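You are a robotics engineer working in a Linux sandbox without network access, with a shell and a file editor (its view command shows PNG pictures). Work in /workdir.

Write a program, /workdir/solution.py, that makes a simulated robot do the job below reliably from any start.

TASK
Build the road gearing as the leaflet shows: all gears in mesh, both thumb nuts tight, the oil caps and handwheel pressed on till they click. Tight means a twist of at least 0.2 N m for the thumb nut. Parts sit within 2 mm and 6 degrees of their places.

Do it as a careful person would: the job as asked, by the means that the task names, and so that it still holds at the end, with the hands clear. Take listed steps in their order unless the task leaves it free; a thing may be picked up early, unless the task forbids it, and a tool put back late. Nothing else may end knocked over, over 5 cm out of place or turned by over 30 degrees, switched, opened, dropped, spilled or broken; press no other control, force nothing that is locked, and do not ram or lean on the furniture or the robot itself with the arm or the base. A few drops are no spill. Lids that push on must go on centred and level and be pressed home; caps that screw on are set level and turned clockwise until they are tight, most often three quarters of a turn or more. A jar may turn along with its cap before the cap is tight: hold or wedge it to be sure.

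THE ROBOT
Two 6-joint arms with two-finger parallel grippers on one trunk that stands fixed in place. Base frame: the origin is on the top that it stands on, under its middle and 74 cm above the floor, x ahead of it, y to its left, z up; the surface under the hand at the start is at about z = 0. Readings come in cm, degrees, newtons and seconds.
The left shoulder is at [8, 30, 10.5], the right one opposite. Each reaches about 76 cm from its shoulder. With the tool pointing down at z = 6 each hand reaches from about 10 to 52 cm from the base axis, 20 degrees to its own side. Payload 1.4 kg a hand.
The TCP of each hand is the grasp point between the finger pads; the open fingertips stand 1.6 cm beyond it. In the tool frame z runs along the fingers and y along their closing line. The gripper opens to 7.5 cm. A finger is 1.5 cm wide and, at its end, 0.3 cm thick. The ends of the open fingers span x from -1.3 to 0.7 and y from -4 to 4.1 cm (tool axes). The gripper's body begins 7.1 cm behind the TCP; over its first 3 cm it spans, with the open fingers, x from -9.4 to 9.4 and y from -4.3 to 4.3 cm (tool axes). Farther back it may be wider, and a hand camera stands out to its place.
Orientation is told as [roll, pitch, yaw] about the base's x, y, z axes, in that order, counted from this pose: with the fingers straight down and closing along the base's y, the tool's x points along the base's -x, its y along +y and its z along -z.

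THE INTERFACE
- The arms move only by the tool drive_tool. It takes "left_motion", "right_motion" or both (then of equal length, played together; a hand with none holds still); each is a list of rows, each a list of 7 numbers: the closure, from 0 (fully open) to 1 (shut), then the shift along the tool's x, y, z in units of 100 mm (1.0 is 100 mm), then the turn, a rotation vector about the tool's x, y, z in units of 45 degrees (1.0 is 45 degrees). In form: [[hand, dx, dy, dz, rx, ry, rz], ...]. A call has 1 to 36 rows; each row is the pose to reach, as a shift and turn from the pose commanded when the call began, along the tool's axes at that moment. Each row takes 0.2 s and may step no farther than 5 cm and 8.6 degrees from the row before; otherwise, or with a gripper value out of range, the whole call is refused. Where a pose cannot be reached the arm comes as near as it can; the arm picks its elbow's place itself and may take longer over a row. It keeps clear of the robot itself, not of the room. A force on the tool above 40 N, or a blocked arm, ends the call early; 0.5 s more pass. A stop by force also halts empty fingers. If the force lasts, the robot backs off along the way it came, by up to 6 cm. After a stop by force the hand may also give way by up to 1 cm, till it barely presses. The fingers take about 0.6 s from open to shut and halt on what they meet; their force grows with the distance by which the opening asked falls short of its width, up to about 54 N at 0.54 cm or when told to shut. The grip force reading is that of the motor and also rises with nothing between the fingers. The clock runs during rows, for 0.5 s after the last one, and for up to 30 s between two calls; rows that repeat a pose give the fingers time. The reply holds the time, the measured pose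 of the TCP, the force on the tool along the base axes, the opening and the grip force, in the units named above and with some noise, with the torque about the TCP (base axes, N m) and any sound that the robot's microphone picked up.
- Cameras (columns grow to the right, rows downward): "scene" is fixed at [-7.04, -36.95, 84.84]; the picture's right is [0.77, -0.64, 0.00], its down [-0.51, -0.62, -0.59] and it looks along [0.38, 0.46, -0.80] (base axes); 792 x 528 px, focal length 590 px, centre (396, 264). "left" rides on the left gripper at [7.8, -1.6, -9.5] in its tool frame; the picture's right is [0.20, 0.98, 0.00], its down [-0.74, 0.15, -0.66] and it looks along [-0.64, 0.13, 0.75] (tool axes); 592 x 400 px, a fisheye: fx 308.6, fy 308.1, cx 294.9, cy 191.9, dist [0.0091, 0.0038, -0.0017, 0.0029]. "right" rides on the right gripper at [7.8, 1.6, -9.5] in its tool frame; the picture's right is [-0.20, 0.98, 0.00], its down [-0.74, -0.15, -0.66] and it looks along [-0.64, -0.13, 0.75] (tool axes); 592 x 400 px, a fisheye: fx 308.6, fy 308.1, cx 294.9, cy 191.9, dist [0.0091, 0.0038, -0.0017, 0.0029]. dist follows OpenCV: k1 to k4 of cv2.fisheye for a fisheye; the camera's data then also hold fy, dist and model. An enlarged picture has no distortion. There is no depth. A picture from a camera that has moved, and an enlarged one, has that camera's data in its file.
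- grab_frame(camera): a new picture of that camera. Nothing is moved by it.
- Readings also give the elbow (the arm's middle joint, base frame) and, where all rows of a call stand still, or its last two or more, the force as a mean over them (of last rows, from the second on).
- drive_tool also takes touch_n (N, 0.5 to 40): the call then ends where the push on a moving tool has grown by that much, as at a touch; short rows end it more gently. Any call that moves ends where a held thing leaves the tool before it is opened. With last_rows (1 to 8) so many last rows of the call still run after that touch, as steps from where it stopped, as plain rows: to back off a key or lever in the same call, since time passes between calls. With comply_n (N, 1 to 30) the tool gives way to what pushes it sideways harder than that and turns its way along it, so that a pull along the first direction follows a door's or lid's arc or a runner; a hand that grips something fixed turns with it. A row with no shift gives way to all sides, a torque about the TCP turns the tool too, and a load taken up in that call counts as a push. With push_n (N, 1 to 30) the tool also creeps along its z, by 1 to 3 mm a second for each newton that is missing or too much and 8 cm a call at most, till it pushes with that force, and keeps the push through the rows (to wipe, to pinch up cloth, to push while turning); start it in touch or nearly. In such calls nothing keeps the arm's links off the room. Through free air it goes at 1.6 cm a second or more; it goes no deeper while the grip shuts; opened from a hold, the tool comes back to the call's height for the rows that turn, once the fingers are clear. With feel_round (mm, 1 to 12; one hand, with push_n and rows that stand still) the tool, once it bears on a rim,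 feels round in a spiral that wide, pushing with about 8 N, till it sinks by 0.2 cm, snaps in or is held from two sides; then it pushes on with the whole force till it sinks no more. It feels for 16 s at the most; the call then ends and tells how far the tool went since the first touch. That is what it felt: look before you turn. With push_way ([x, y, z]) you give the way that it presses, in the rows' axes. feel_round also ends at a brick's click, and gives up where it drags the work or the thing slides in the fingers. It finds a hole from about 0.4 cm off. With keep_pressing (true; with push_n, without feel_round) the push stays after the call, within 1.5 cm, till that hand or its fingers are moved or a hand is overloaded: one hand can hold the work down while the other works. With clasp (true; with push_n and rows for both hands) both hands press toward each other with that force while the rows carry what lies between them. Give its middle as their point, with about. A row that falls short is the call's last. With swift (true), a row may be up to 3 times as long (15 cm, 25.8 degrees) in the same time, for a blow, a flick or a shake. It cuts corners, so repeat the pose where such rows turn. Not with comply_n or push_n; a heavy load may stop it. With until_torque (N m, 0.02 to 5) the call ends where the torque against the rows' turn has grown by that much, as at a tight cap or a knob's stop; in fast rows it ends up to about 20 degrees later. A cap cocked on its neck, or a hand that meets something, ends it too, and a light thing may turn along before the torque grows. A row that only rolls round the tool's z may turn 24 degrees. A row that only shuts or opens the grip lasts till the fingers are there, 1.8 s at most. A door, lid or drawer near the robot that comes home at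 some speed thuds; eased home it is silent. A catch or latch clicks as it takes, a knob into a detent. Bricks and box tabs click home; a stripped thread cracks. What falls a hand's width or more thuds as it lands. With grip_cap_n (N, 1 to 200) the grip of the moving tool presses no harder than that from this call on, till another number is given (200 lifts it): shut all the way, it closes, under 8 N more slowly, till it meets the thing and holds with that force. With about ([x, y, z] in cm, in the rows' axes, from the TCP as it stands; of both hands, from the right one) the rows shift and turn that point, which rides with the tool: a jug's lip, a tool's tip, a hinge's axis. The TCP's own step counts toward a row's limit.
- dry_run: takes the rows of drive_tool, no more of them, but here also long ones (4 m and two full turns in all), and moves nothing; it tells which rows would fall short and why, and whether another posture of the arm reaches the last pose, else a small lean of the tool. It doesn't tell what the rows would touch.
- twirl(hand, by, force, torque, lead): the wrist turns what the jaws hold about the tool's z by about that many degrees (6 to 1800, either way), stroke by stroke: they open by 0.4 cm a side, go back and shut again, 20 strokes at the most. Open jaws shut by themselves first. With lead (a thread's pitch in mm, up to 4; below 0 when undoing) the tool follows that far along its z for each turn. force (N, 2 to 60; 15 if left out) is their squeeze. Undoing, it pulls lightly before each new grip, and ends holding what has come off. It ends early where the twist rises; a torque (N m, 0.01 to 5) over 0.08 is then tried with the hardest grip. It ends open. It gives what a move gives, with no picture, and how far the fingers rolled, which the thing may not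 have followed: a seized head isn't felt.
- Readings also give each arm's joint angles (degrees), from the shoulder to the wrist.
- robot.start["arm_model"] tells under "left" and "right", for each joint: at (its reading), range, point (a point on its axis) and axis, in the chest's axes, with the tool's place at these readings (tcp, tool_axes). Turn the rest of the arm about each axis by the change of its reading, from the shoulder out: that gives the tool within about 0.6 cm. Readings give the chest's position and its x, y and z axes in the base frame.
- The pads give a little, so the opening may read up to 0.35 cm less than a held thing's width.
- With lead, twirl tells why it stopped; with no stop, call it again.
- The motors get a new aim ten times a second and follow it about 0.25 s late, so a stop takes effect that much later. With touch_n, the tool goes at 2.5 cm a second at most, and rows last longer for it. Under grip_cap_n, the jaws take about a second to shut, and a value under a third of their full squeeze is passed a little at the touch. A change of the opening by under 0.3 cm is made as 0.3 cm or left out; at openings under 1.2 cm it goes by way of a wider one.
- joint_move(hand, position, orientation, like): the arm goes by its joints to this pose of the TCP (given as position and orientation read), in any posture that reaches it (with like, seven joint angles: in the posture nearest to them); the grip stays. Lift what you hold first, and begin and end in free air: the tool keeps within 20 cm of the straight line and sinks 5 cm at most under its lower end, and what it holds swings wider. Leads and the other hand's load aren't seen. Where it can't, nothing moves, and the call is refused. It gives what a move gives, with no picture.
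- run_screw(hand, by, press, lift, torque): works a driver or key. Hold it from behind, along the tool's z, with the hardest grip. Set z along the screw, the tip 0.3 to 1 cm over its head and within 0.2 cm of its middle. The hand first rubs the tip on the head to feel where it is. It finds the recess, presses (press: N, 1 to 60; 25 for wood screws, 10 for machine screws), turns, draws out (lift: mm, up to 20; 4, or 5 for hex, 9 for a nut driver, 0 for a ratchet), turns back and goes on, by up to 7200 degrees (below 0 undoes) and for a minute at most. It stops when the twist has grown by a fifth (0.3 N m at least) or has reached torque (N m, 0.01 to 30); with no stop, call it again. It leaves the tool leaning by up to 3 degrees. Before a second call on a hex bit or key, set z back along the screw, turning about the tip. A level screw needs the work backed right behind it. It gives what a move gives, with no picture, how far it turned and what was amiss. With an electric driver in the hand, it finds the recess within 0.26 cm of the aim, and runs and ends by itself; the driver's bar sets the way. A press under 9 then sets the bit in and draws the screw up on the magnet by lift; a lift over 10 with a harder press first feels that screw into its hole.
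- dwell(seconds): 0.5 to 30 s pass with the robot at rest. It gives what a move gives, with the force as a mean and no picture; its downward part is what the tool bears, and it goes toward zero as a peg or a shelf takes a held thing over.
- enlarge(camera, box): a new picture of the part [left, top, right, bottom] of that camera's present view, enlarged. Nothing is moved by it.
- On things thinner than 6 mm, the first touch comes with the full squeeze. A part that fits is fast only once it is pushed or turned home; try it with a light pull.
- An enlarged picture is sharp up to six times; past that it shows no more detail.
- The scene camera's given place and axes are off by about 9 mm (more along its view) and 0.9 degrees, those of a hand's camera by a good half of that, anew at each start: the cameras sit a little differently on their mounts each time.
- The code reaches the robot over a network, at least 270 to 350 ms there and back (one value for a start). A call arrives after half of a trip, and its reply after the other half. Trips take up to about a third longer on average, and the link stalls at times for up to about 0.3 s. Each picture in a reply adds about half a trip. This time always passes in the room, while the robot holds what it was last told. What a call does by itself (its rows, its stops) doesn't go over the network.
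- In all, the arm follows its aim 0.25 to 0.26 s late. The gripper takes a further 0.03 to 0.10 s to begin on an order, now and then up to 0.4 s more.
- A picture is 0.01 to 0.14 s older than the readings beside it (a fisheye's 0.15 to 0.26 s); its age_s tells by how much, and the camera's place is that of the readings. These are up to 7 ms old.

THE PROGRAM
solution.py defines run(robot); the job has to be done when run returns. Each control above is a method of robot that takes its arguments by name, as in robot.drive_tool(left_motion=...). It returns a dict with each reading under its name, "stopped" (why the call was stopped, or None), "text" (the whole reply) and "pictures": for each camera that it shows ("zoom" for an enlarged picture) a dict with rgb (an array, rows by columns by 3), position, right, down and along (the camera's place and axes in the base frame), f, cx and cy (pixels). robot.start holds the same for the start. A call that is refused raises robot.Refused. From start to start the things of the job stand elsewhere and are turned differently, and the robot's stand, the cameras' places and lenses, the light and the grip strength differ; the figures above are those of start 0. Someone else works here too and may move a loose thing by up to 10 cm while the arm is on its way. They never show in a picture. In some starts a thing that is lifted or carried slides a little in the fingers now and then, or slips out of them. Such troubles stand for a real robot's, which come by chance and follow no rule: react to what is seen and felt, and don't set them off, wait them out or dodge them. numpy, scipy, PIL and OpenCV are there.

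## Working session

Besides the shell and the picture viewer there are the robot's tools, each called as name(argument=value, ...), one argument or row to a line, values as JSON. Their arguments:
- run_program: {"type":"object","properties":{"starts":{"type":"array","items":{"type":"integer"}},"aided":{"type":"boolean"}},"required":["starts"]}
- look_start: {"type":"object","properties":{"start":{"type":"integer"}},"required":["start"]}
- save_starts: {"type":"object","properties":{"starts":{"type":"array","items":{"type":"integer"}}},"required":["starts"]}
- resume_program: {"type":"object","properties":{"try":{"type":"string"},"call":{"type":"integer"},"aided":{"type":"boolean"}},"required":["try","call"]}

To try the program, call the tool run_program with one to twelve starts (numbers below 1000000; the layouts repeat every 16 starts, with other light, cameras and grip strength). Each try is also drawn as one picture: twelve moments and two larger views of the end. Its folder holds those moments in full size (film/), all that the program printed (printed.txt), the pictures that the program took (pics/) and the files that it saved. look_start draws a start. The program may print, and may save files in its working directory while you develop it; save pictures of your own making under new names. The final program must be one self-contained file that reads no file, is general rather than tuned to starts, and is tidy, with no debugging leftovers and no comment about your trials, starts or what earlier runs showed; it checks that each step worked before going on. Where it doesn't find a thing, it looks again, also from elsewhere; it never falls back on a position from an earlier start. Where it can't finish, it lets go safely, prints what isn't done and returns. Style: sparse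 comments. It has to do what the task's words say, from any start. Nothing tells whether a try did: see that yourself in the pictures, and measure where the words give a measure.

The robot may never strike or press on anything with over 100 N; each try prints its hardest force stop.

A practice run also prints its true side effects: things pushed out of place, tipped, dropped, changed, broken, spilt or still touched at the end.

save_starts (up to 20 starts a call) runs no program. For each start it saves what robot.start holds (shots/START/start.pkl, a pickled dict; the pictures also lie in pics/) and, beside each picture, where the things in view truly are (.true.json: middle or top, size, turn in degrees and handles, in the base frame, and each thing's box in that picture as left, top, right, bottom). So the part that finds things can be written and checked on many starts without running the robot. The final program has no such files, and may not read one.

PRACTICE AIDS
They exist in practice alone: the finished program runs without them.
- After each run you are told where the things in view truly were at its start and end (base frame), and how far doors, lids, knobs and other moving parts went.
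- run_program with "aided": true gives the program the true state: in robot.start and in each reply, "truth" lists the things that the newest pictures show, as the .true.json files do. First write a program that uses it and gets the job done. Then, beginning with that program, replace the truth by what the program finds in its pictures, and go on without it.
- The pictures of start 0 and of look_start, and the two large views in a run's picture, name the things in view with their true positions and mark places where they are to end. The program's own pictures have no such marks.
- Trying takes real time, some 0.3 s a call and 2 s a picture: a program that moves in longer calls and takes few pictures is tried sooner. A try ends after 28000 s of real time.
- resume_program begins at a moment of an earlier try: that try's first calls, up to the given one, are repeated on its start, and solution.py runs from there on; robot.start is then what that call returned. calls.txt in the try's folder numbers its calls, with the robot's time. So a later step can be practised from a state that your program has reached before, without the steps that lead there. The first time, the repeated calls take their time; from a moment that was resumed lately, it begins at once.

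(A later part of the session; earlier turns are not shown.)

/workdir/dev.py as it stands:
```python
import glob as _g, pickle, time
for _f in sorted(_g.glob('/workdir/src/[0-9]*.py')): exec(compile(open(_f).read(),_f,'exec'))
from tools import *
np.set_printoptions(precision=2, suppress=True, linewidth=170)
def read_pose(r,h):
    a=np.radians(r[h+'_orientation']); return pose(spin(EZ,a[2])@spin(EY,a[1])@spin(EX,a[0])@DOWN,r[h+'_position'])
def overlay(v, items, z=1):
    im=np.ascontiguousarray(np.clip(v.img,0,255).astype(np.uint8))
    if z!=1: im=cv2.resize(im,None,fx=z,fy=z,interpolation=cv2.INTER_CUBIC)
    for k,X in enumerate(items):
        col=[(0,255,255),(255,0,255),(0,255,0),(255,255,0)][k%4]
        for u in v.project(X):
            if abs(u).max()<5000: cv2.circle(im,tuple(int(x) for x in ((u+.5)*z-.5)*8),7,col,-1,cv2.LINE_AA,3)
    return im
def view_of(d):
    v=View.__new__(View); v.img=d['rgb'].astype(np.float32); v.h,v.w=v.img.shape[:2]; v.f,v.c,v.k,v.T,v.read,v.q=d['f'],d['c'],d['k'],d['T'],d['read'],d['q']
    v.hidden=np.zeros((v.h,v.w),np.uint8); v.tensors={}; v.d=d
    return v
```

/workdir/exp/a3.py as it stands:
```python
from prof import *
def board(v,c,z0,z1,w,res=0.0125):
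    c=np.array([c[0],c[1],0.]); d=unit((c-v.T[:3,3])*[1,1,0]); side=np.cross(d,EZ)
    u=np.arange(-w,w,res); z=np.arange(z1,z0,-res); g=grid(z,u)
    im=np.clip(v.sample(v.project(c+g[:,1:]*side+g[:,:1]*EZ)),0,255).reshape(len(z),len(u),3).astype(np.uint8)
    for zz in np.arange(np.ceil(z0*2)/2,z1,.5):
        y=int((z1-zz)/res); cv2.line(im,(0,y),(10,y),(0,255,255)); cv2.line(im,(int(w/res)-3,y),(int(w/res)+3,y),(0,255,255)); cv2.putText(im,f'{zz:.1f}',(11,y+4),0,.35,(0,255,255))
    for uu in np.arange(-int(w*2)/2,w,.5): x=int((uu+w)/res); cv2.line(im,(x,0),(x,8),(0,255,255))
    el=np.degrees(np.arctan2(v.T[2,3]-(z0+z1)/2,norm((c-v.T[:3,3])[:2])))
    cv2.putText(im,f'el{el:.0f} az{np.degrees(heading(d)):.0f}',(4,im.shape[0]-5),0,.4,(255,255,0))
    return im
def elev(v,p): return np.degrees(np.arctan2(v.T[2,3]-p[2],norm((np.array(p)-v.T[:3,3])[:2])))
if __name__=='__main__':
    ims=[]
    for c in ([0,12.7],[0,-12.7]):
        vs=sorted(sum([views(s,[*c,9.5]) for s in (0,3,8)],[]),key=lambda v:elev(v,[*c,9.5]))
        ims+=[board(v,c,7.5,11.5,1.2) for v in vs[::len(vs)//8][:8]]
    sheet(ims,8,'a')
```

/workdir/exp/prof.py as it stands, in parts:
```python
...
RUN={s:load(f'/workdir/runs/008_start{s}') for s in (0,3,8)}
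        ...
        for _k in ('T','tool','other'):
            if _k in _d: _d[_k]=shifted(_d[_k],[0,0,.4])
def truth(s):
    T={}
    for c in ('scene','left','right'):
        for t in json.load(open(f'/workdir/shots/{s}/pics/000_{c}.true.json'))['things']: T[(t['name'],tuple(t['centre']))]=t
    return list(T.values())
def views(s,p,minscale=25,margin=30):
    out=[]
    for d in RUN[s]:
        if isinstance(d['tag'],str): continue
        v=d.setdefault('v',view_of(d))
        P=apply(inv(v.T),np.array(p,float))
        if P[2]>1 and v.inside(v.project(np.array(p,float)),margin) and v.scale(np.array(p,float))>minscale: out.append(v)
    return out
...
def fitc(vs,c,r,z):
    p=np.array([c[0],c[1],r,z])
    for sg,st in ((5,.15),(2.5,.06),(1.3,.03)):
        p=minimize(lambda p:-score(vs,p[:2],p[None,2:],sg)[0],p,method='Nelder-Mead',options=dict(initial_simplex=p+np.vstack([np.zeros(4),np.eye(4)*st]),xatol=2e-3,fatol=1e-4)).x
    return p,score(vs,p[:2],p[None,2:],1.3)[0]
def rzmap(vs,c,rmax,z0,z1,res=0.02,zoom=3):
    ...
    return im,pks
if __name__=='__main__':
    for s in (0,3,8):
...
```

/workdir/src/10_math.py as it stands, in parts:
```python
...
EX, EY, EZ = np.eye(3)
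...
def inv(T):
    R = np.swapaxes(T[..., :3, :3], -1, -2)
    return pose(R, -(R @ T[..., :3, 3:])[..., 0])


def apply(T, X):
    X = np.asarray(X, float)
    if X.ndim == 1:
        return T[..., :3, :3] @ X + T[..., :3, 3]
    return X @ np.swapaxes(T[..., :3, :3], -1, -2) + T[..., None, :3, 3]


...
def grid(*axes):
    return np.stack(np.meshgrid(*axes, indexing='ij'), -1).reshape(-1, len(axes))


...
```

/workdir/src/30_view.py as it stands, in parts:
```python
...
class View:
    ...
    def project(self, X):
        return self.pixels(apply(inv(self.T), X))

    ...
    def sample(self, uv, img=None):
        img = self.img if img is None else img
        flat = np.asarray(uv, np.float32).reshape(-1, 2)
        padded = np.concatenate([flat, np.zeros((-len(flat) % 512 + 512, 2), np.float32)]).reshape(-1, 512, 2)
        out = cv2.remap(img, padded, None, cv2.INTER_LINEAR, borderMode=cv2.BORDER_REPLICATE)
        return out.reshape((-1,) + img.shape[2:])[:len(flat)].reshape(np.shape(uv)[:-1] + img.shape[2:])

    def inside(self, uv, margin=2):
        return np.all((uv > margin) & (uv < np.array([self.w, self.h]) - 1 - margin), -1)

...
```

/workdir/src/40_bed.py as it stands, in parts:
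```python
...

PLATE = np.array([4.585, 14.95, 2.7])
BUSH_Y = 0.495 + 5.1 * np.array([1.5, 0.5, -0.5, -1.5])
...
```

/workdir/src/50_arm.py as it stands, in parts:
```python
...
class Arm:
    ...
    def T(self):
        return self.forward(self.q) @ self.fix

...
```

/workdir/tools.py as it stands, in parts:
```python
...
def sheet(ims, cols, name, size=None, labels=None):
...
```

View /workdir/v/a.png

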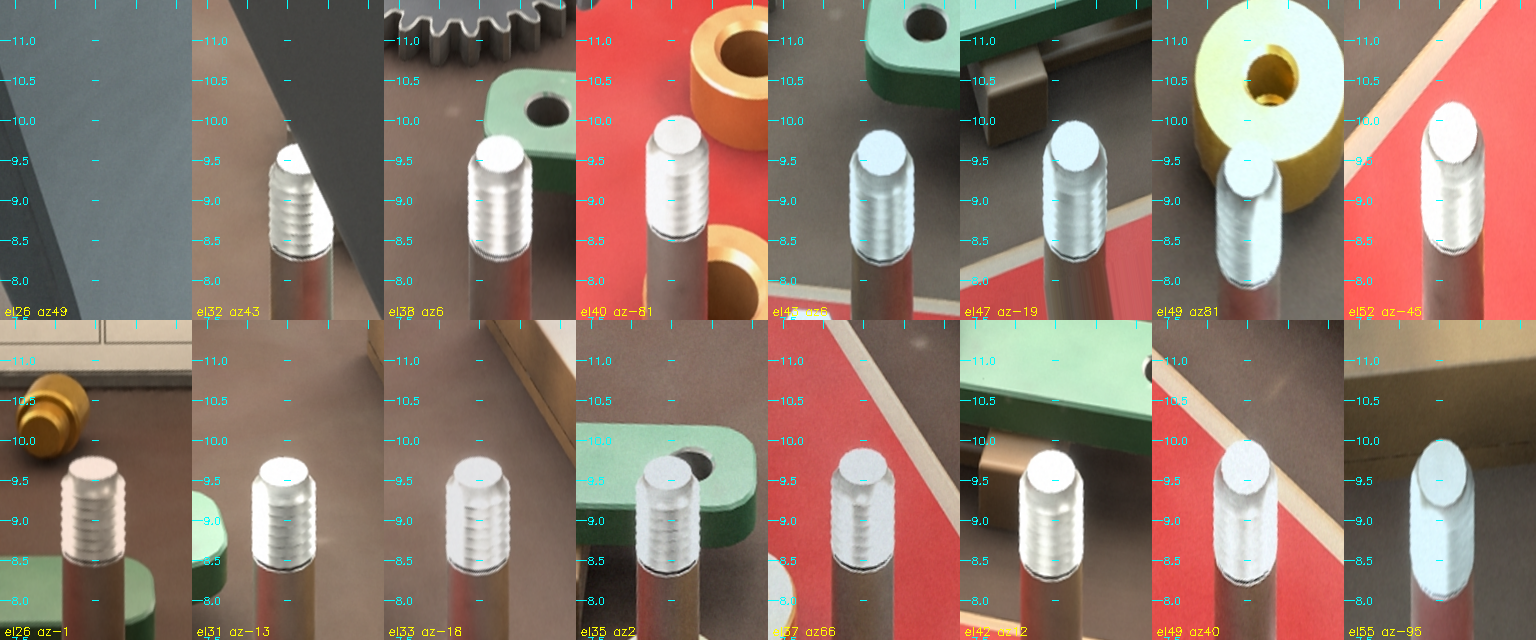

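```bash
cd /workdir && cat > exp/a4.py <<'E'
from a3 import *
for c in ([0,12.5],[0,-12.5]):
    vs=sum([views(s,[*c,9.6]) for s in (0,3,8)],[])
    p,sc=fitc(vs,c,.3,9.65); print(np.round(p,3).tolist(),sc)
ims=[]
items=[('bush',(0,3,8),[0,3.045],1.19,3.7,1.5,2.2,4.2),
 ('sspacer',(0,),[7.3,-12.2],1,1.0,1.3,-.2,1.6),
 ('dgear',(0,),[8.29,21.71],.62,3.2,4,-.2,3.6),
 ('fgear',(3,),[-9.48,11.43],.62,2.1,4,-.2,2.6),
 ('pillar',(0,3,8),[3,-21.95],.79,7.25,1.1,6,7.6),
 ('axle',(3,8),[8.95,-21.25],.6,6.87,1,6,7.4),
 ('nut',(8,),[1.69,20.74],1.35,1.6,1.7,-.2,2),
 ('pinion',(8,),[-16.44,-5.78],.6,8.07,2,-.2,8.5)]
for name,ss,c,r,z,rmax,z0,z1 in items:
    vs=sum([views(s,[*c,z],15) for s in ss],[])
    p,sc=fitc(vs,c,r,z)
    im,pk=rzmap(vs,p[:2],rmax,z0,z1,zoom=2)
    print(name,len(vs),np.round(p,3).tolist(),round(sc,2),pk)
    ims.append(im)
sheet(ims,8,'a')
E
./py exp/a4.py
```

```text
[-0.017, 12.459, 0.295, 9.641] 0.7296730586829221
[-0.024, -12.658, 0.291, 9.643] 0.7485901690799394
bush 44 [-0.011, 3.048, 1.191, 3.696] 0.84 [(0.82, 0.62, 3.62), (0.79, 1.2, 3.7), (0.69, 0.74, 3.76), (0.33, 1.2, 2.76), (0.24, 0.94, 3.96), (0.23, 0.86, 3.38), (0.21, 1.22, 3.12)]
sspacer 11 [7.273, -12.181, 0.818, 1.1] 0.64 [(0.57, 0.82, 1.1), (0.32, 0.46, 1.04), (0.31, 0.56, 1.12), (0.3, 0.6, 0.92), (0.26, 1.16, 1.06)]
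dgear 4 [8.29, 21.711, 0.623, 3.201] 0.92 [(0.9, 0.62, 3.2), (0.77, 0.7, 3.3), (0.7, 0.94, 3.28), (0.49, 0.76, 3.0), (0.48, 0.84, 3.08), (0.42, 1.0, 2.14), (0.42, 0.28, 2.68), (0.41, 0.8, 3.46), (0.37, 0.44, 2.48), (0.31, 1.68, 0.74)]
fgear 5 [-9.679, 11.461, 0.652, 2.238] 0.79 [(0.68, 0.66, 2.26), (0.51, 1.06, 2.24), (0.36, 1.08, 0.96), (0.35, 0.88, 2.04), (0.34, 0.94, 1.98), (0.28, 0.24, 1.7), (0.25, 0.84, 2.46), (0.24, 0.38, 1.8)]
pillar 32 [2.994, -21.947, 0.791, 7.273] 0.73 [(0.79, 0.44, 7.24), (0.68, 0.8, 7.28), (0.6, 0.52, 7.32), (0.37, 0.64, 7.12), (0.33, 0.62, 7.44), (0.22, 0.14, 6.84)]
axle 13 [8.963, -21.251, 0.593, 6.873] 0.64 [(0.58, 0.6, 6.88), (0.34, 0.44, 7.04)]
nut 5 [1.685, 20.736, 1.352, 1.596] 0.84 [(0.84, 0.44, 1.5), (0.81, 1.36, 1.6), (0.69, 0.52, 1.6), (0.35, 1.36, 0.7), (0.28, 0.14, 1.86), (0.21, 1.66, 1.24), (0.21, 1.06, 1.96), (0.21, 0.14, 1.14), (0.2, 1.34, 0.24), (0.2, 0.98, 1.1)]
pinion 4 [-16.438, -5.777, 0.597, 8.066] 0.81 [(0.74, 0.6, 8.08), (0.54, 0.9, 5.58), (0.48, 0.44, 8.26), (0.28, 0.88, 2.54), (0.24, 0.58, 5.62), (0.21, 0.1, 4.68), (0.2, 0.6, 6.18)]
```

```bash
cd /workdir && cat > exp/a5.py <<'E'
from a3 import *
ims=[]
def show(ss,c,z0,z1,w,n,res):
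    p=[*c,(z0+z1)/2]
    vs=sorted(sum([views(s,p,15) for s in ss],[]),key=lambda v:elev(v,p))
    return [board(v,c,z0,z1,w,res) for v in vs[:n]]
ims+=show((8,),[1.685,20.736],-1.5,3.5,1.8,2,.0125)+show((0,),[16.3,-7.06],-1.5,3.5,1.8,2,.0125)+show((3,),[24.3,-29.94],-1.5,3.5,1.8,1,.0125)+show((3,),[-14,-11],-1.5,3.5,1.8,1,.0125)
sheet(ims,6,'a')
ims=show((8,),[-16.438,-5.777],-1,9.5,2.2,3,.0175)+show((3,),[17.6,1.5],-1,9.5,2.2,1,.0175)
sheet(ims,4,'b')
ims=show((0,),[8.29,21.711],-2.5,5,4.2,2,.0175)+show((3,),[-9.679,11.461],-2.5,5,4.2,1,.0175)
sheet(ims,3,'c')
for s in (0,3,8): print([(t['name'],np.add(t['centre'],[-25.5,-9.4,0]).round(1).tolist(),t['size'],t['tilt']) for t in truth(s) if t['name'] in ('thumb nut','pinion shaft','oil cap')])
E
./py exp/a5.py
```

```text
[('pinion shaft', [30.2, -29.2, 4.1], [3.5, 3.5, 8.1], 0), ('thumb nut', [20.1, 3.3, 0.7], [2.8, 2.8, 1.4], 0), ('thumb nut', [16.5, -6.9, 0.7], [2.8, 2.8, 1.4], 0), ('oil cap', [-8.8, -20.1, 0.9], [1.7, 1.7, 2.2], 90), ('oil cap', [-12.8, -30.6, 0.9], [1.7, 1.7, 2.2], 90)]
[('pinion shaft', [18.4, 0.4, 4.1], [3.5, 3.5, 8.1], 0), ('thumb nut', [24.2, -29.9, 0.7], [2.8, 2.8, 1.4], 0), ('thumb nut', [-13.5, -11.0, 0.7], [2.8, 2.8, 1.4], 0), ('oil cap', [21.0, -11.8, 0.9], [1.7, 1.7, 2.2], 90), ('oil cap', [9.2, -38.2, 0.9], [1.7, 1.7, 2.2], 90)]
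[('pinion shaft', [-16.5, -5.7, 4.1], [3.5, 3.5, 8.1], 0), ('thumb nut', [1.7, 20.9, 0.7], [2.8, 2.8, 1.4], 0), ('thumb nut', [22.1, -35.8, 0.7], [2.8, 2.8, 1.4], 0), ('oil cap', [7.9, -18.1, 0.9], [1.7, 1.7, 2.2], 90), ('oil cap', [17.6, -37.7, 0.9], [1.7, 1.7, 2.2], 90)]
```

View /workdir/v/a.png

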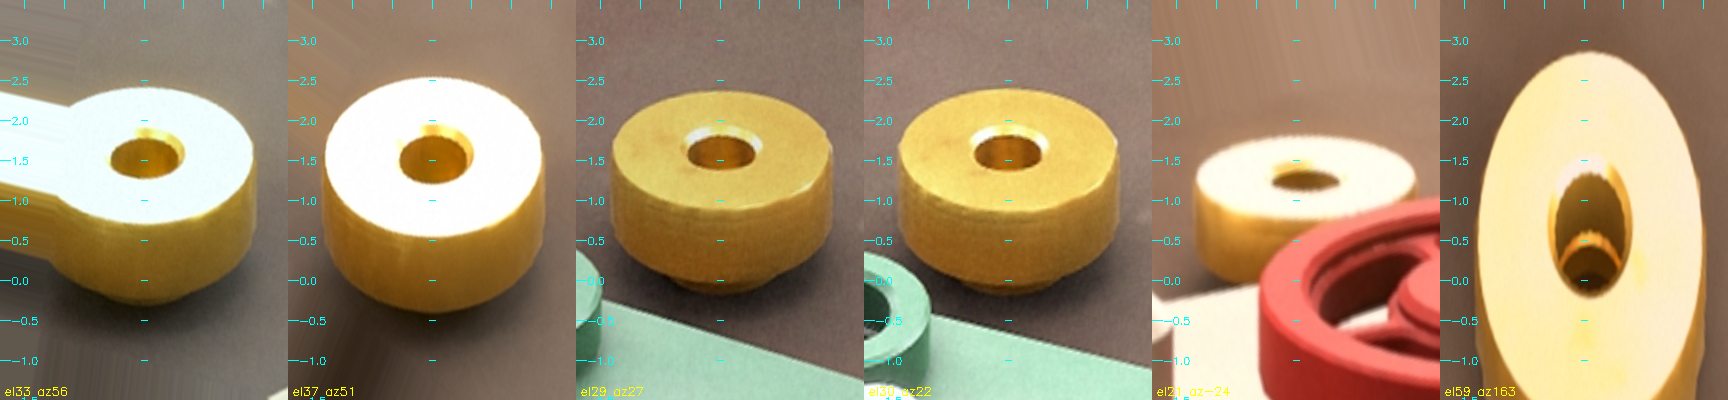

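View /workdir/v/b.png

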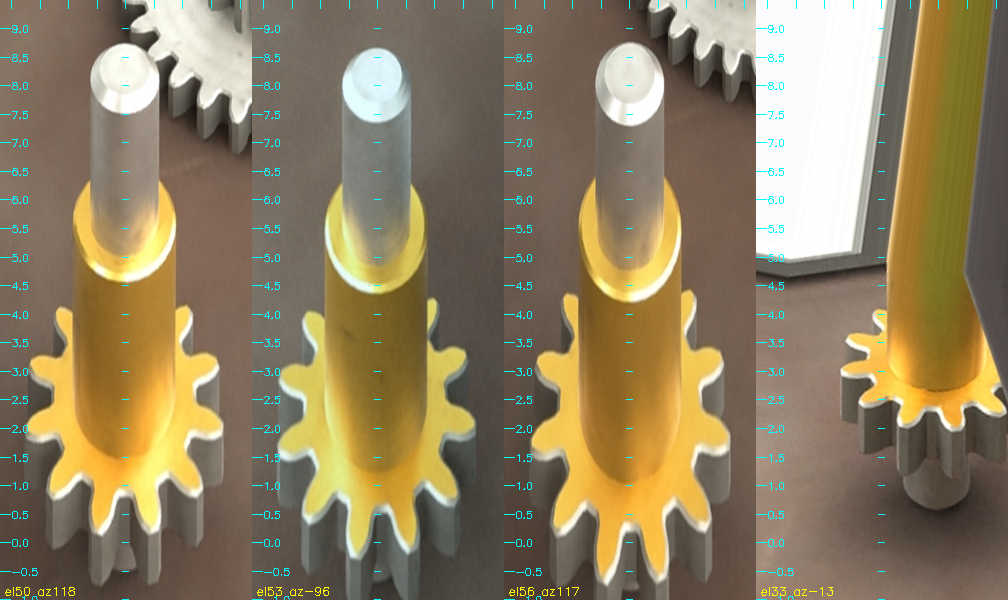

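View /workdir/v/c.png

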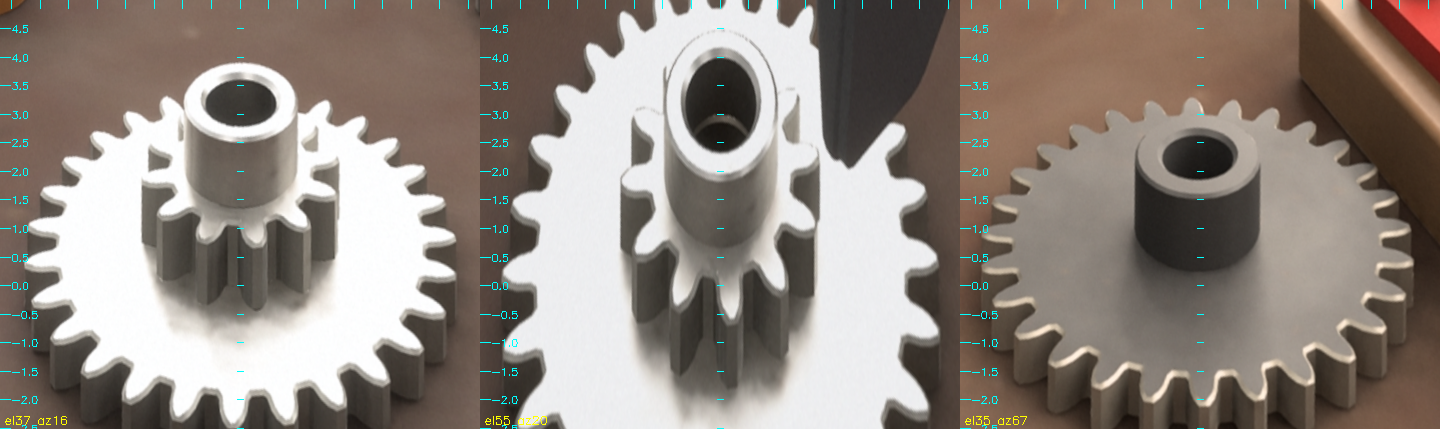

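```bash
cd /workdir && sed -i 's/14.95, 2.7\])/14.95, 2.6])/' src/40_bed.py && sed -i 's/\[0,0,.4\]/[0,0,.3]/' exp/prof.py
cat > exp/a6.py <<'E'
from a3 import *
def ortho(v,x0,x1,y0,y1,z,res):
    ys=np.arange(y1,y0,-res); xs=np.arange(x1,x0,-res); g=grid(xs,ys,[z])
    uv=v.project(g); im=np.clip(v.sample(uv),0,255)*v.inside(uv)[:,None]
    im=im.reshape(len(xs),len(ys),3).astype(np.uint8)
    for y in np.arange(np.ceil(y0),y1):
        u=int((y1-y)/res); cv2.line(im,(u,0),(u,6),(0,255,255)); cv2.putText(im,f'{y:.0f}',(u-6,17),0,.35,(0,255,255))
    for x in np.arange(np.ceil(x0),x1):
        u=int((x1-x)/res); cv2.line(im,(0,u),(6,u),(0,255,255)); cv2.putText(im,f'{x:.0f}',(8,u+4),0,.35,(0,255,255))
    return im
if __name__=='__main__':
  for s in (0,3,8):
    for name,c,r,z in [('hole-',[11,-12.6],.45,2.0),('boss3',[11,-7.1],1.0,2.6),('boss2',[11,-2],1.0,2.6),('boss1',[11,3.1],1.0,2.6),('plain',[11,8.2],.65,2.0),('hole+',[11,12.5],.45,2.0)]:
        vs=views(s,[*c,z],15,50)
        if len(vs)<2: continue
        p,sc=fitc(vs,c,r,z); im,pk=rzmap(vs,p[:2],1.4,1,3.1); print(s,name,len(vs),np.round(p,2).tolist(),round(sc,2),pk[:5])
    vs=views(s,[17.2,-25.7,3.6],15,50)
    if len(vs)>1:
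        p,sc=fitc(vs,[17.2,-25.7],2.8,3.8); im,pk=rzmap(vs,p[:2],3.4,1.8,4.6); print('wheel',len(vs),p,sc,pk)
  ims=[ortho(view_of(RUN[s][i]),8.5,13.5,-15,15,2.0,.02) for s,i in ((3,29),(3,26),(8,90),(0,79))]
  sheet(ims,1,'a')
  ims=[cv2.resize(RUN[s][i]['rgb'],(420,420)) for s,i in ((0,25),(8,65),(8,79),(8,85),(0,61),(0,86),(8,69),(3,75))]
  sheet(ims,4,'b')
E
./py exp/a6.py
```

```text
0 hole- 9 [10.95, -12.67, 0.44, 2.01] 0.83 [(0.77, 0.44, 2.0), (0.32, 1.3, 2.02), (0.2, 0.1, 2.36)]
0 boss3 5 [11.16, -7.28, 0.84, 2.51] 0.66 [(0.55, 0.82, 2.46), (0.39, 0.22, 2.28), (0.37, 0.52, 2.62), (0.35, 0.36, 2.64), (0.34, 0.1, 2.36)]
0 boss2 2 [11.06, -2.21, 0.87, 2.66] 0.65 [(0.56, 0.88, 2.64), (0.55, 0.82, 2.54), (0.43, 0.54, 2.7), (0.42, 0.3, 2.3), (0.35, 0.92, 1.76)]
0 plain 2 [11.03, 8.15, 0.62, 1.97] 0.89 [(0.88, 0.62, 1.98), (0.38, 0.92, 1.74), (0.37, 0.44, 1.4), (0.36, 0.92, 2.24), (0.33, 0.12, 1.64)]
0 hole+ 2 [11.09, 12.47, 0.43, 1.92] 0.91 [(0.89, 0.44, 1.92), (0.41, 1.3, 1.98), (0.34, 0.42, 1.36), (0.33, 0.36, 2.56), (0.32, 0.82, 2.26)]
wheel 4 [ 17.29 -25.5    2.14   3.7 ] 0.581823747600327 [(0.51, 2.14, 3.68), (0.49, 1.54, 3.98), (0.48, 1.48, 3.9), (0.46, 1.32, 3.98), (0.42, 1.18, 3.84), (0.41, 1.98, 3.58), (0.41, 1.76, 4.1), (0.39, 1.62, 3.74), (0.39, 1.28, 3.76), (0.37, 1.68, 3.46)]
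3 hole- 9 [11.03, -12.67, 0.43, 1.92] 0.74 [(0.7, 0.44, 1.92), (0.37, 1.3, 1.94), (0.24, 0.82, 1.62), (0.21, 0.16, 2.14)]
3 boss3 5 [10.95, -7.16, 0.62, 2.54] 0.87 [(0.84, 0.62, 2.54), (0.69, 1.0, 2.62), (0.55, 0.8, 2.38), (0.52, 0.92, 2.44), (0.48, 0.42, 2.34)]
3 boss2 4 [10.89, -1.87, 0.81, 2.54] 0.63 [(0.57, 0.82, 2.54), (0.43, 0.6, 2.76), (0.41, 0.48, 2.56), (0.39, 1.0, 2.8), (0.38, 0.98, 1.82)]
3 boss1 4 [10.91, 3.24, 0.82, 2.53] 0.62 [(0.56, 0.82, 2.52), (0.39, 0.52, 2.66), (0.37, 1.22, 2.1), (0.37, 0.98, 1.8), (0.37, 0.9, 1.84)]
3 plain 4 [10.94, 8.14, 0.63, 2.02] 0.89 [(0.85, 0.62, 2.02), (0.34, 0.6, 1.4), (0.25, 0.74, 1.7), (0.24, 0.48, 1.5), (0.21, 0.4, 1.28)]
3 hole+ 3 [10.96, 12.45, 0.44, 2.01] 0.9 [(0.87, 0.44, 2.0), (0.35, 1.32, 2.08), (0.3, 0.42, 1.34), (0.2, 0.26, 1.5)]
wheel 4 [ 17.48 -25.48   3.05   3.23] 0.13195557738668404 [(0.21, 0.22, 3.62)]
8 hole- 8 [10.97, -12.65, 0.44, 2.0] 0.82 [(0.77, 0.44, 2.0), (0.36, 1.32, 2.04), (0.2, 0.92, 1.64)]
8 boss3 5 [10.94, -7.15, 0.63, 2.6] 0.87 [(0.83, 0.62, 2.6), (0.81, 0.7, 2.7), (0.71, 1.0, 2.68), (0.52, 0.86, 2.46), (0.52, 0.46, 2.32)]
8 boss2 3 [11.11, -2.12, 0.88, 2.63] 0.47 [(0.43, 0.86, 2.68), (0.33, 0.54, 2.72), (0.31, 0.38, 2.28), (0.28, 0.38, 2.72), (0.27, 1.16, 1.84)]
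8 boss1 2 [10.93, 3.05, 0.63, 2.6] 0.9 [(0.88, 0.7, 2.7), (0.88, 0.62, 2.6), (0.76, 0.98, 2.7), (0.7, 1.06, 2.64), (0.54, 0.9, 2.48)]
8 plain 2 [10.95, 8.16, 0.63, 2.03] 0.9 [(0.88, 0.62, 2.04), (0.45, 0.24, 1.7), (0.4, 0.42, 2.24), (0.38, 0.58, 1.4), (0.33, 0.94, 1.74)]
8 hole+ 4 [10.98, 12.47, 0.43, 2.01] 0.91 [(0.9, 0.44, 2.02), (0.4, 1.34, 2.08), (0.31, 0.44, 1.32), (0.3, 0.8, 2.4), (0.29, 0.82, 1.64)]
```

View /workdir/v/a.png

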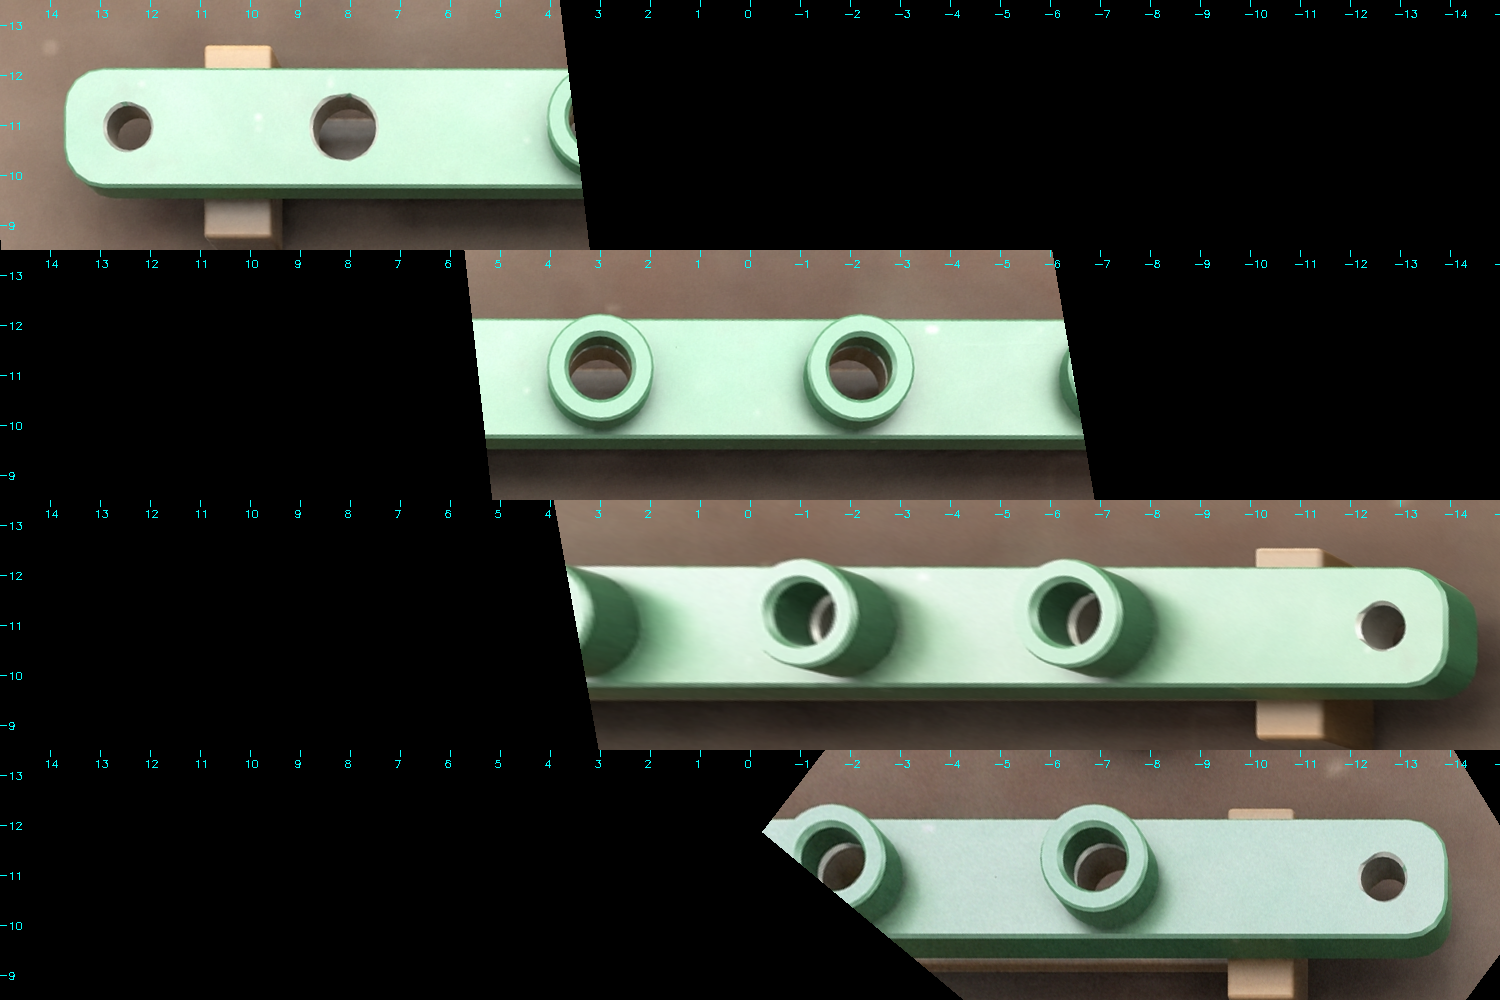

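View /workdir/v/b.png

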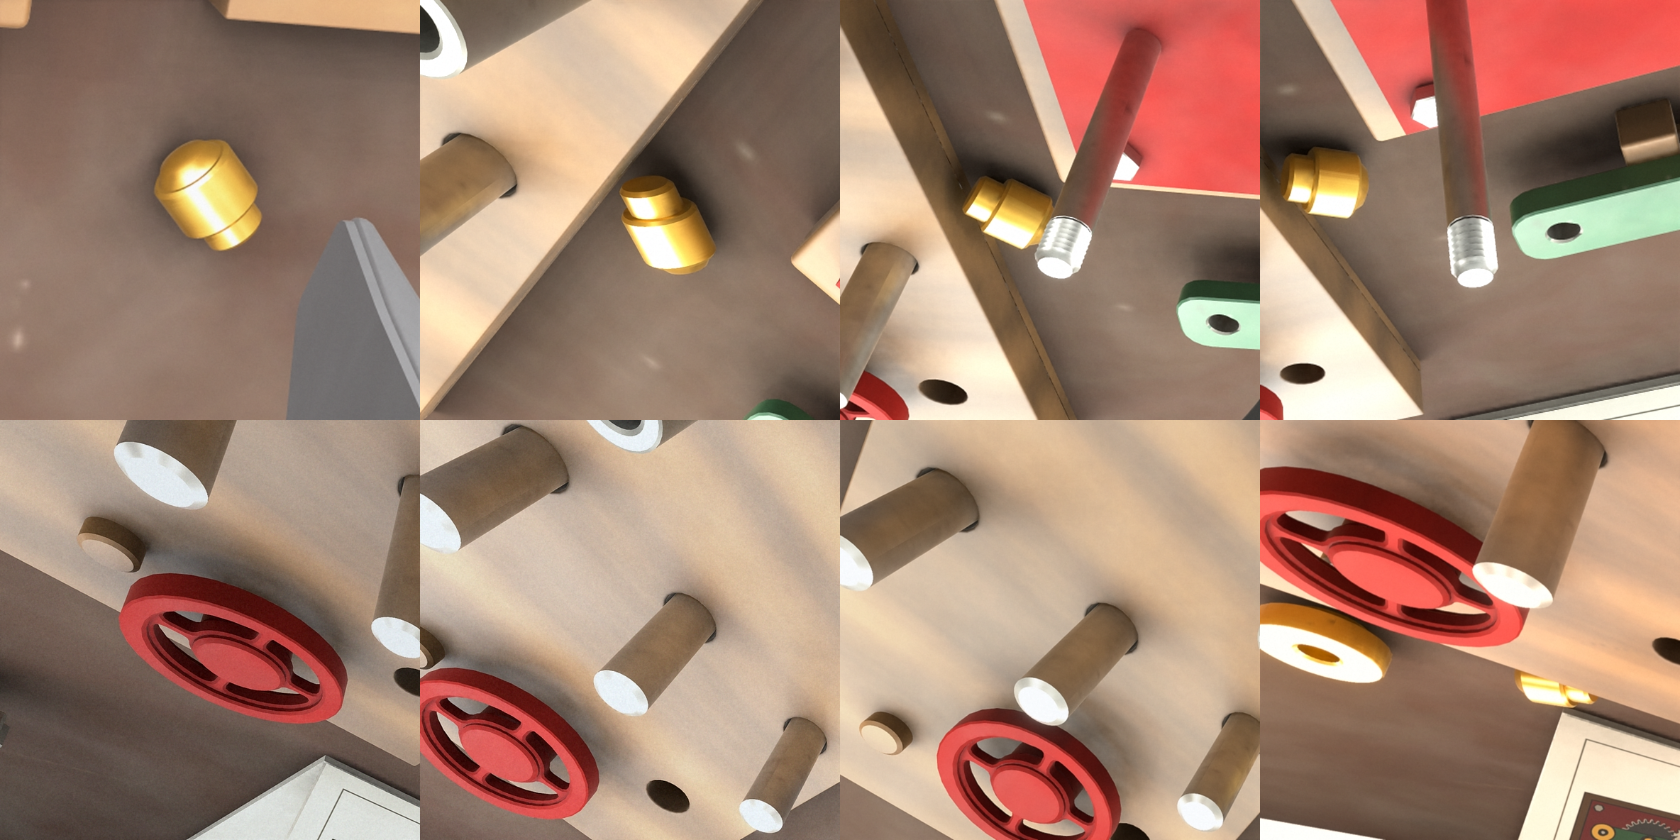

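```bash
cd /workdir
cat > exp/a7.py <<'E'
from prof import *
ims=[];labs=[]
L=RUN[0]
for d in L:
    if d['tag']=='fingers' and d['h']=='left' and round(d['gap']) in (7,8,2,3,0): ims.append(d['rgb']); labs.append(d['gap'])
for d in L:
    if d['tag']=='fingers' and d['h']=='right' and round(d['gap']) in (7,8,2,3,0): ims.append(d['rgb']); labs.append(d['gap'])
sheet(ims,3,'a',labels=labs)
ims=[d['rgb'] for s in (0,3) for d in RUN[s] if d['tag'] in('sidez',)]
print(len(ims))
sheet(ims[:3],3,'b')
E
./py exp/a7.py
```

```text
4
```

View /workdir/v/a.png

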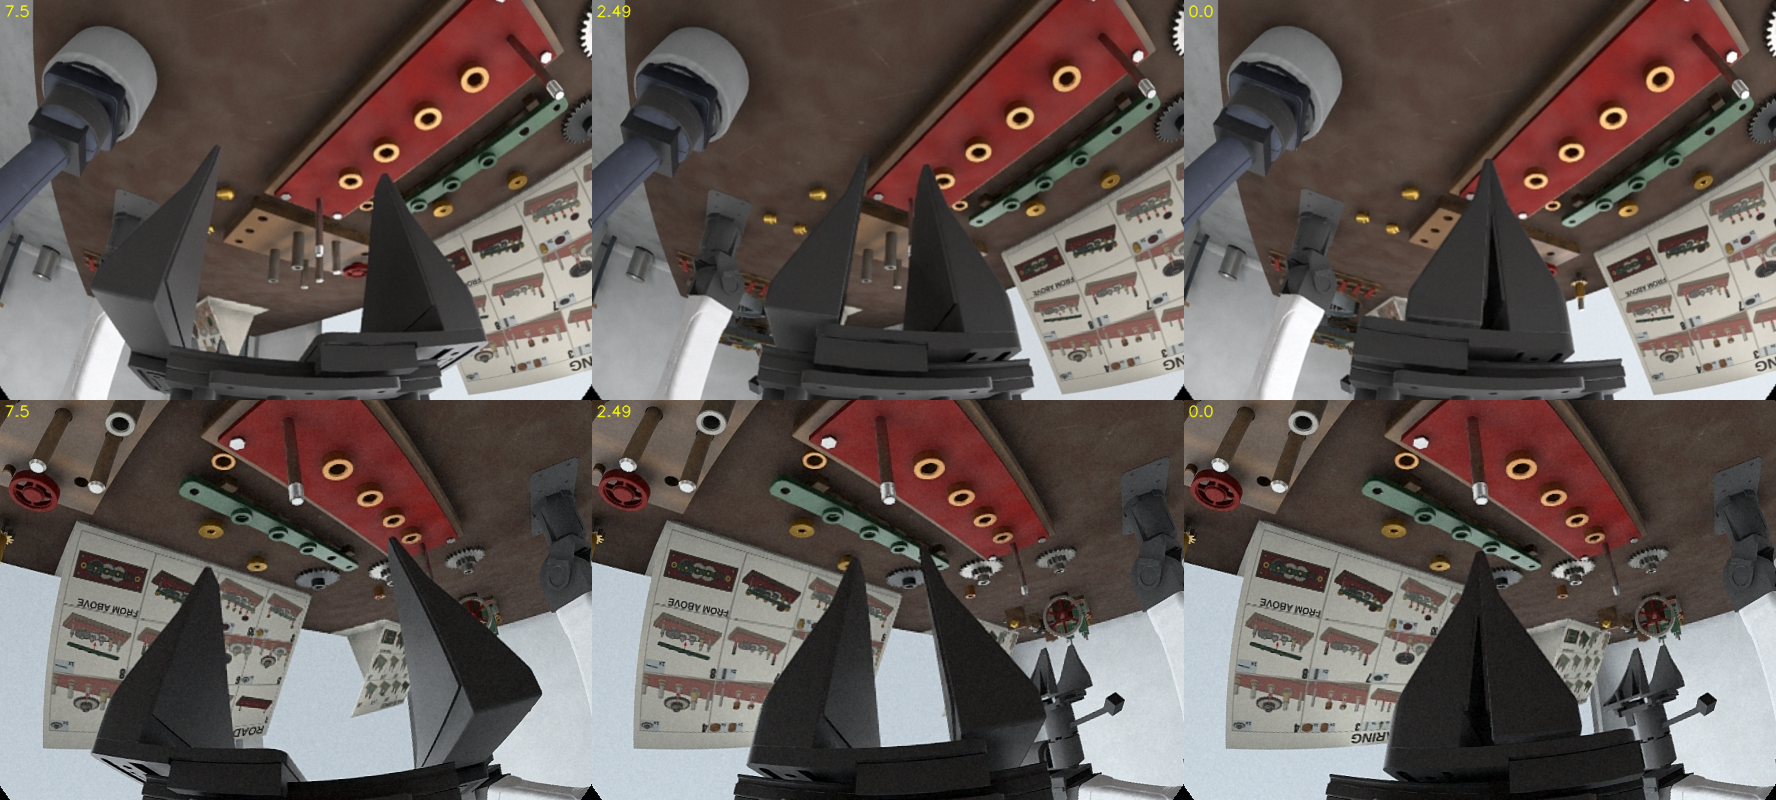

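View /workdir/v/b.png

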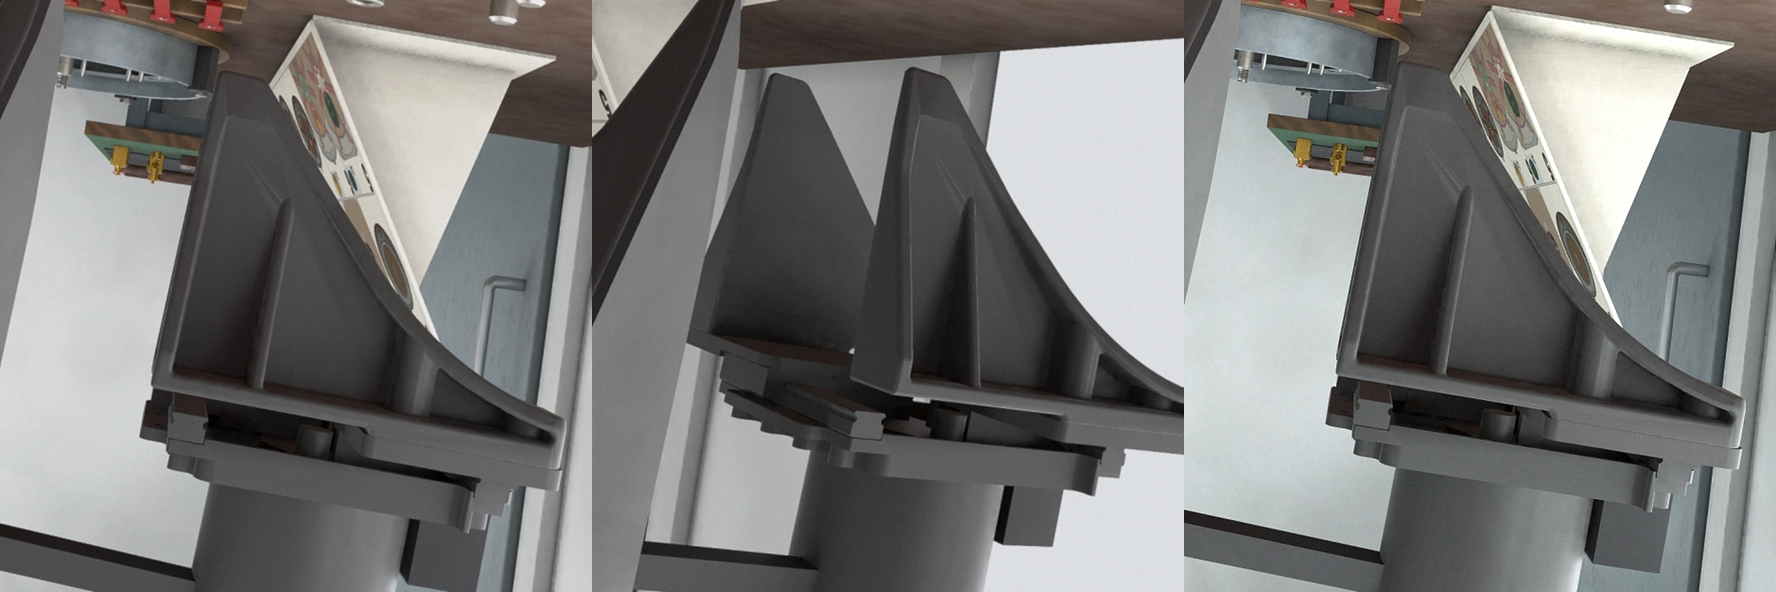

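```bash
cd /workdir && cat > exp/a8.py <<'E'
from prof import *
def plane(v,T,o,u,w,ur,wr,res):
    us=np.arange(*ur,res); ws=np.arange(*wr,res); g=grid(ws,us)
    X=apply(T,np.array(o)+g[:,1:]*np.array(u)+g[:,:1]*np.array(w)); uv=v.project(X)
    im=(np.clip(v.sample(uv)*1.5,0,255)*v.inside(uv)[:,None]).reshape(len(ws),len(us),3).astype(np.uint8)
    for a in np.arange(np.ceil(ur[0]),ur[1]):
        k=int((a-ur[0])/res); cv2.putText(im,f'{a:.0f}',(k-4,12),0,.35,(0,255,255))
        for b in np.arange(np.ceil(wr[0]),wr[1]):
            j=int((b-wr[0])/res); cv2.circle(im,(k,j),1,(0,255,255),-1)
            if a==np.ceil(ur[0]): cv2.putText(im,f'{b:.0f}',(2,j+4),0,.35,(0,255,255))
    return im
if __name__=='__main__':
    ims=[]
    for s,k in ((0,0),(0,1),(8,0)):
        d=[d for d in RUN[s] if d['tag']=='sidez'][k]; v=view_of(d)
        y=np.sign(apply(inv(d['other']),v.T[:3,3])[1])*3.9
        print(apply(inv(d['other']),v.T[:3,3]))
        ims.append(plane(v,d['other'],[0,y,0],EX,EZ,(-11,3),(-11,3),.025))
    sheet(ims,3,'a')
E
./py exp/a8.py
```

```text
[ 0.71 35.91 -3.06]
[15.8  30.27 -3.86]
[ 0.28 34.55 -3.72]
```

View /workdir/v/a.png

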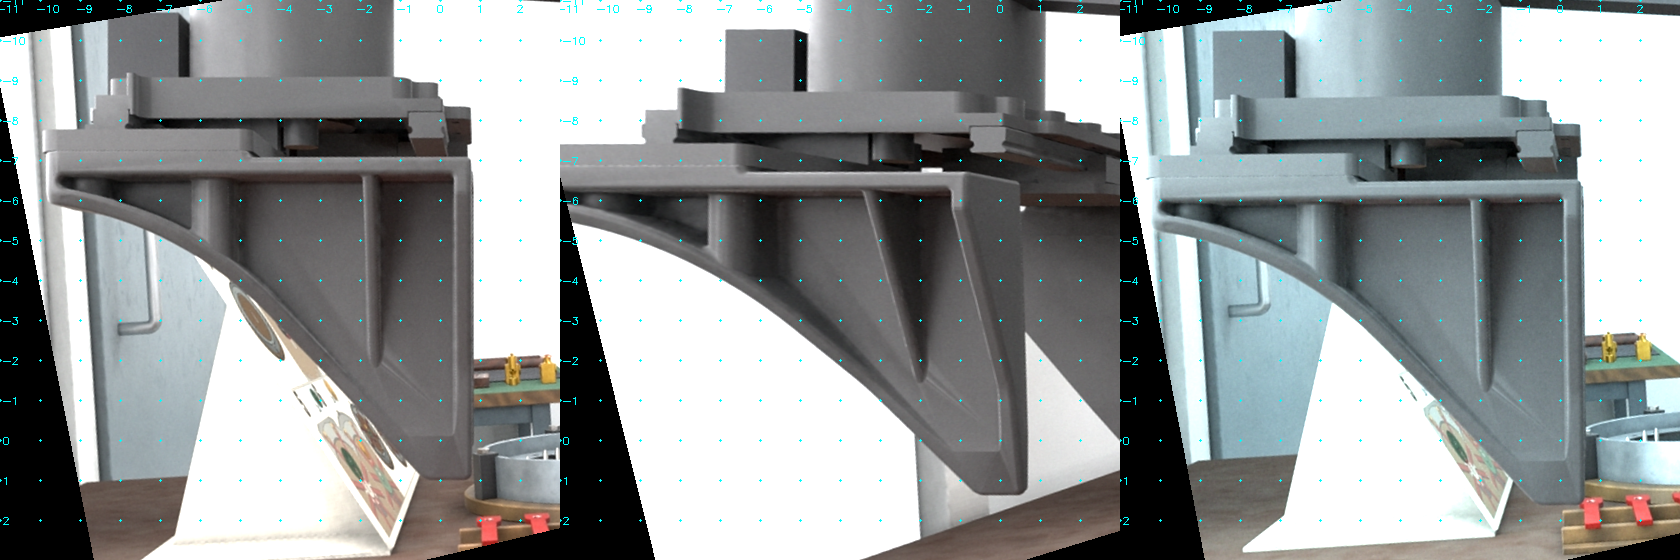

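```bash
cd /workdir
cat > exp/a9.py <<'E'
from prof import *
ims=[];labs=[]
for s,h in ((0,'left'),(8,'right')):
  for d in RUN[s]:
    if d['tag']=='fingerz' and d['h']==h and round(d['gap']) in (7,8,2,3,0):
        v=view_of(d); v.T=d['mount']; v.img=255*(v.img/255)**.7
        g=d['gap']/2
        X=np.array([[x,y*(g+t),z] for y in(-1,1) for x,t,z in[(.62,0,1.6),(-.55,0,1.6),(.62,.3,1.6),(.65,0,0),(-1.9,0,0),(.65,0,-1),(.65,0,-2),(-3.7,0,-2)]])
        ims.append(overlay(v,[X])); labs.append(d['gap'])
sheet(ims,3,'a',labels=labs)
E
./py exp/a9.py
```

```text
(no output)
```

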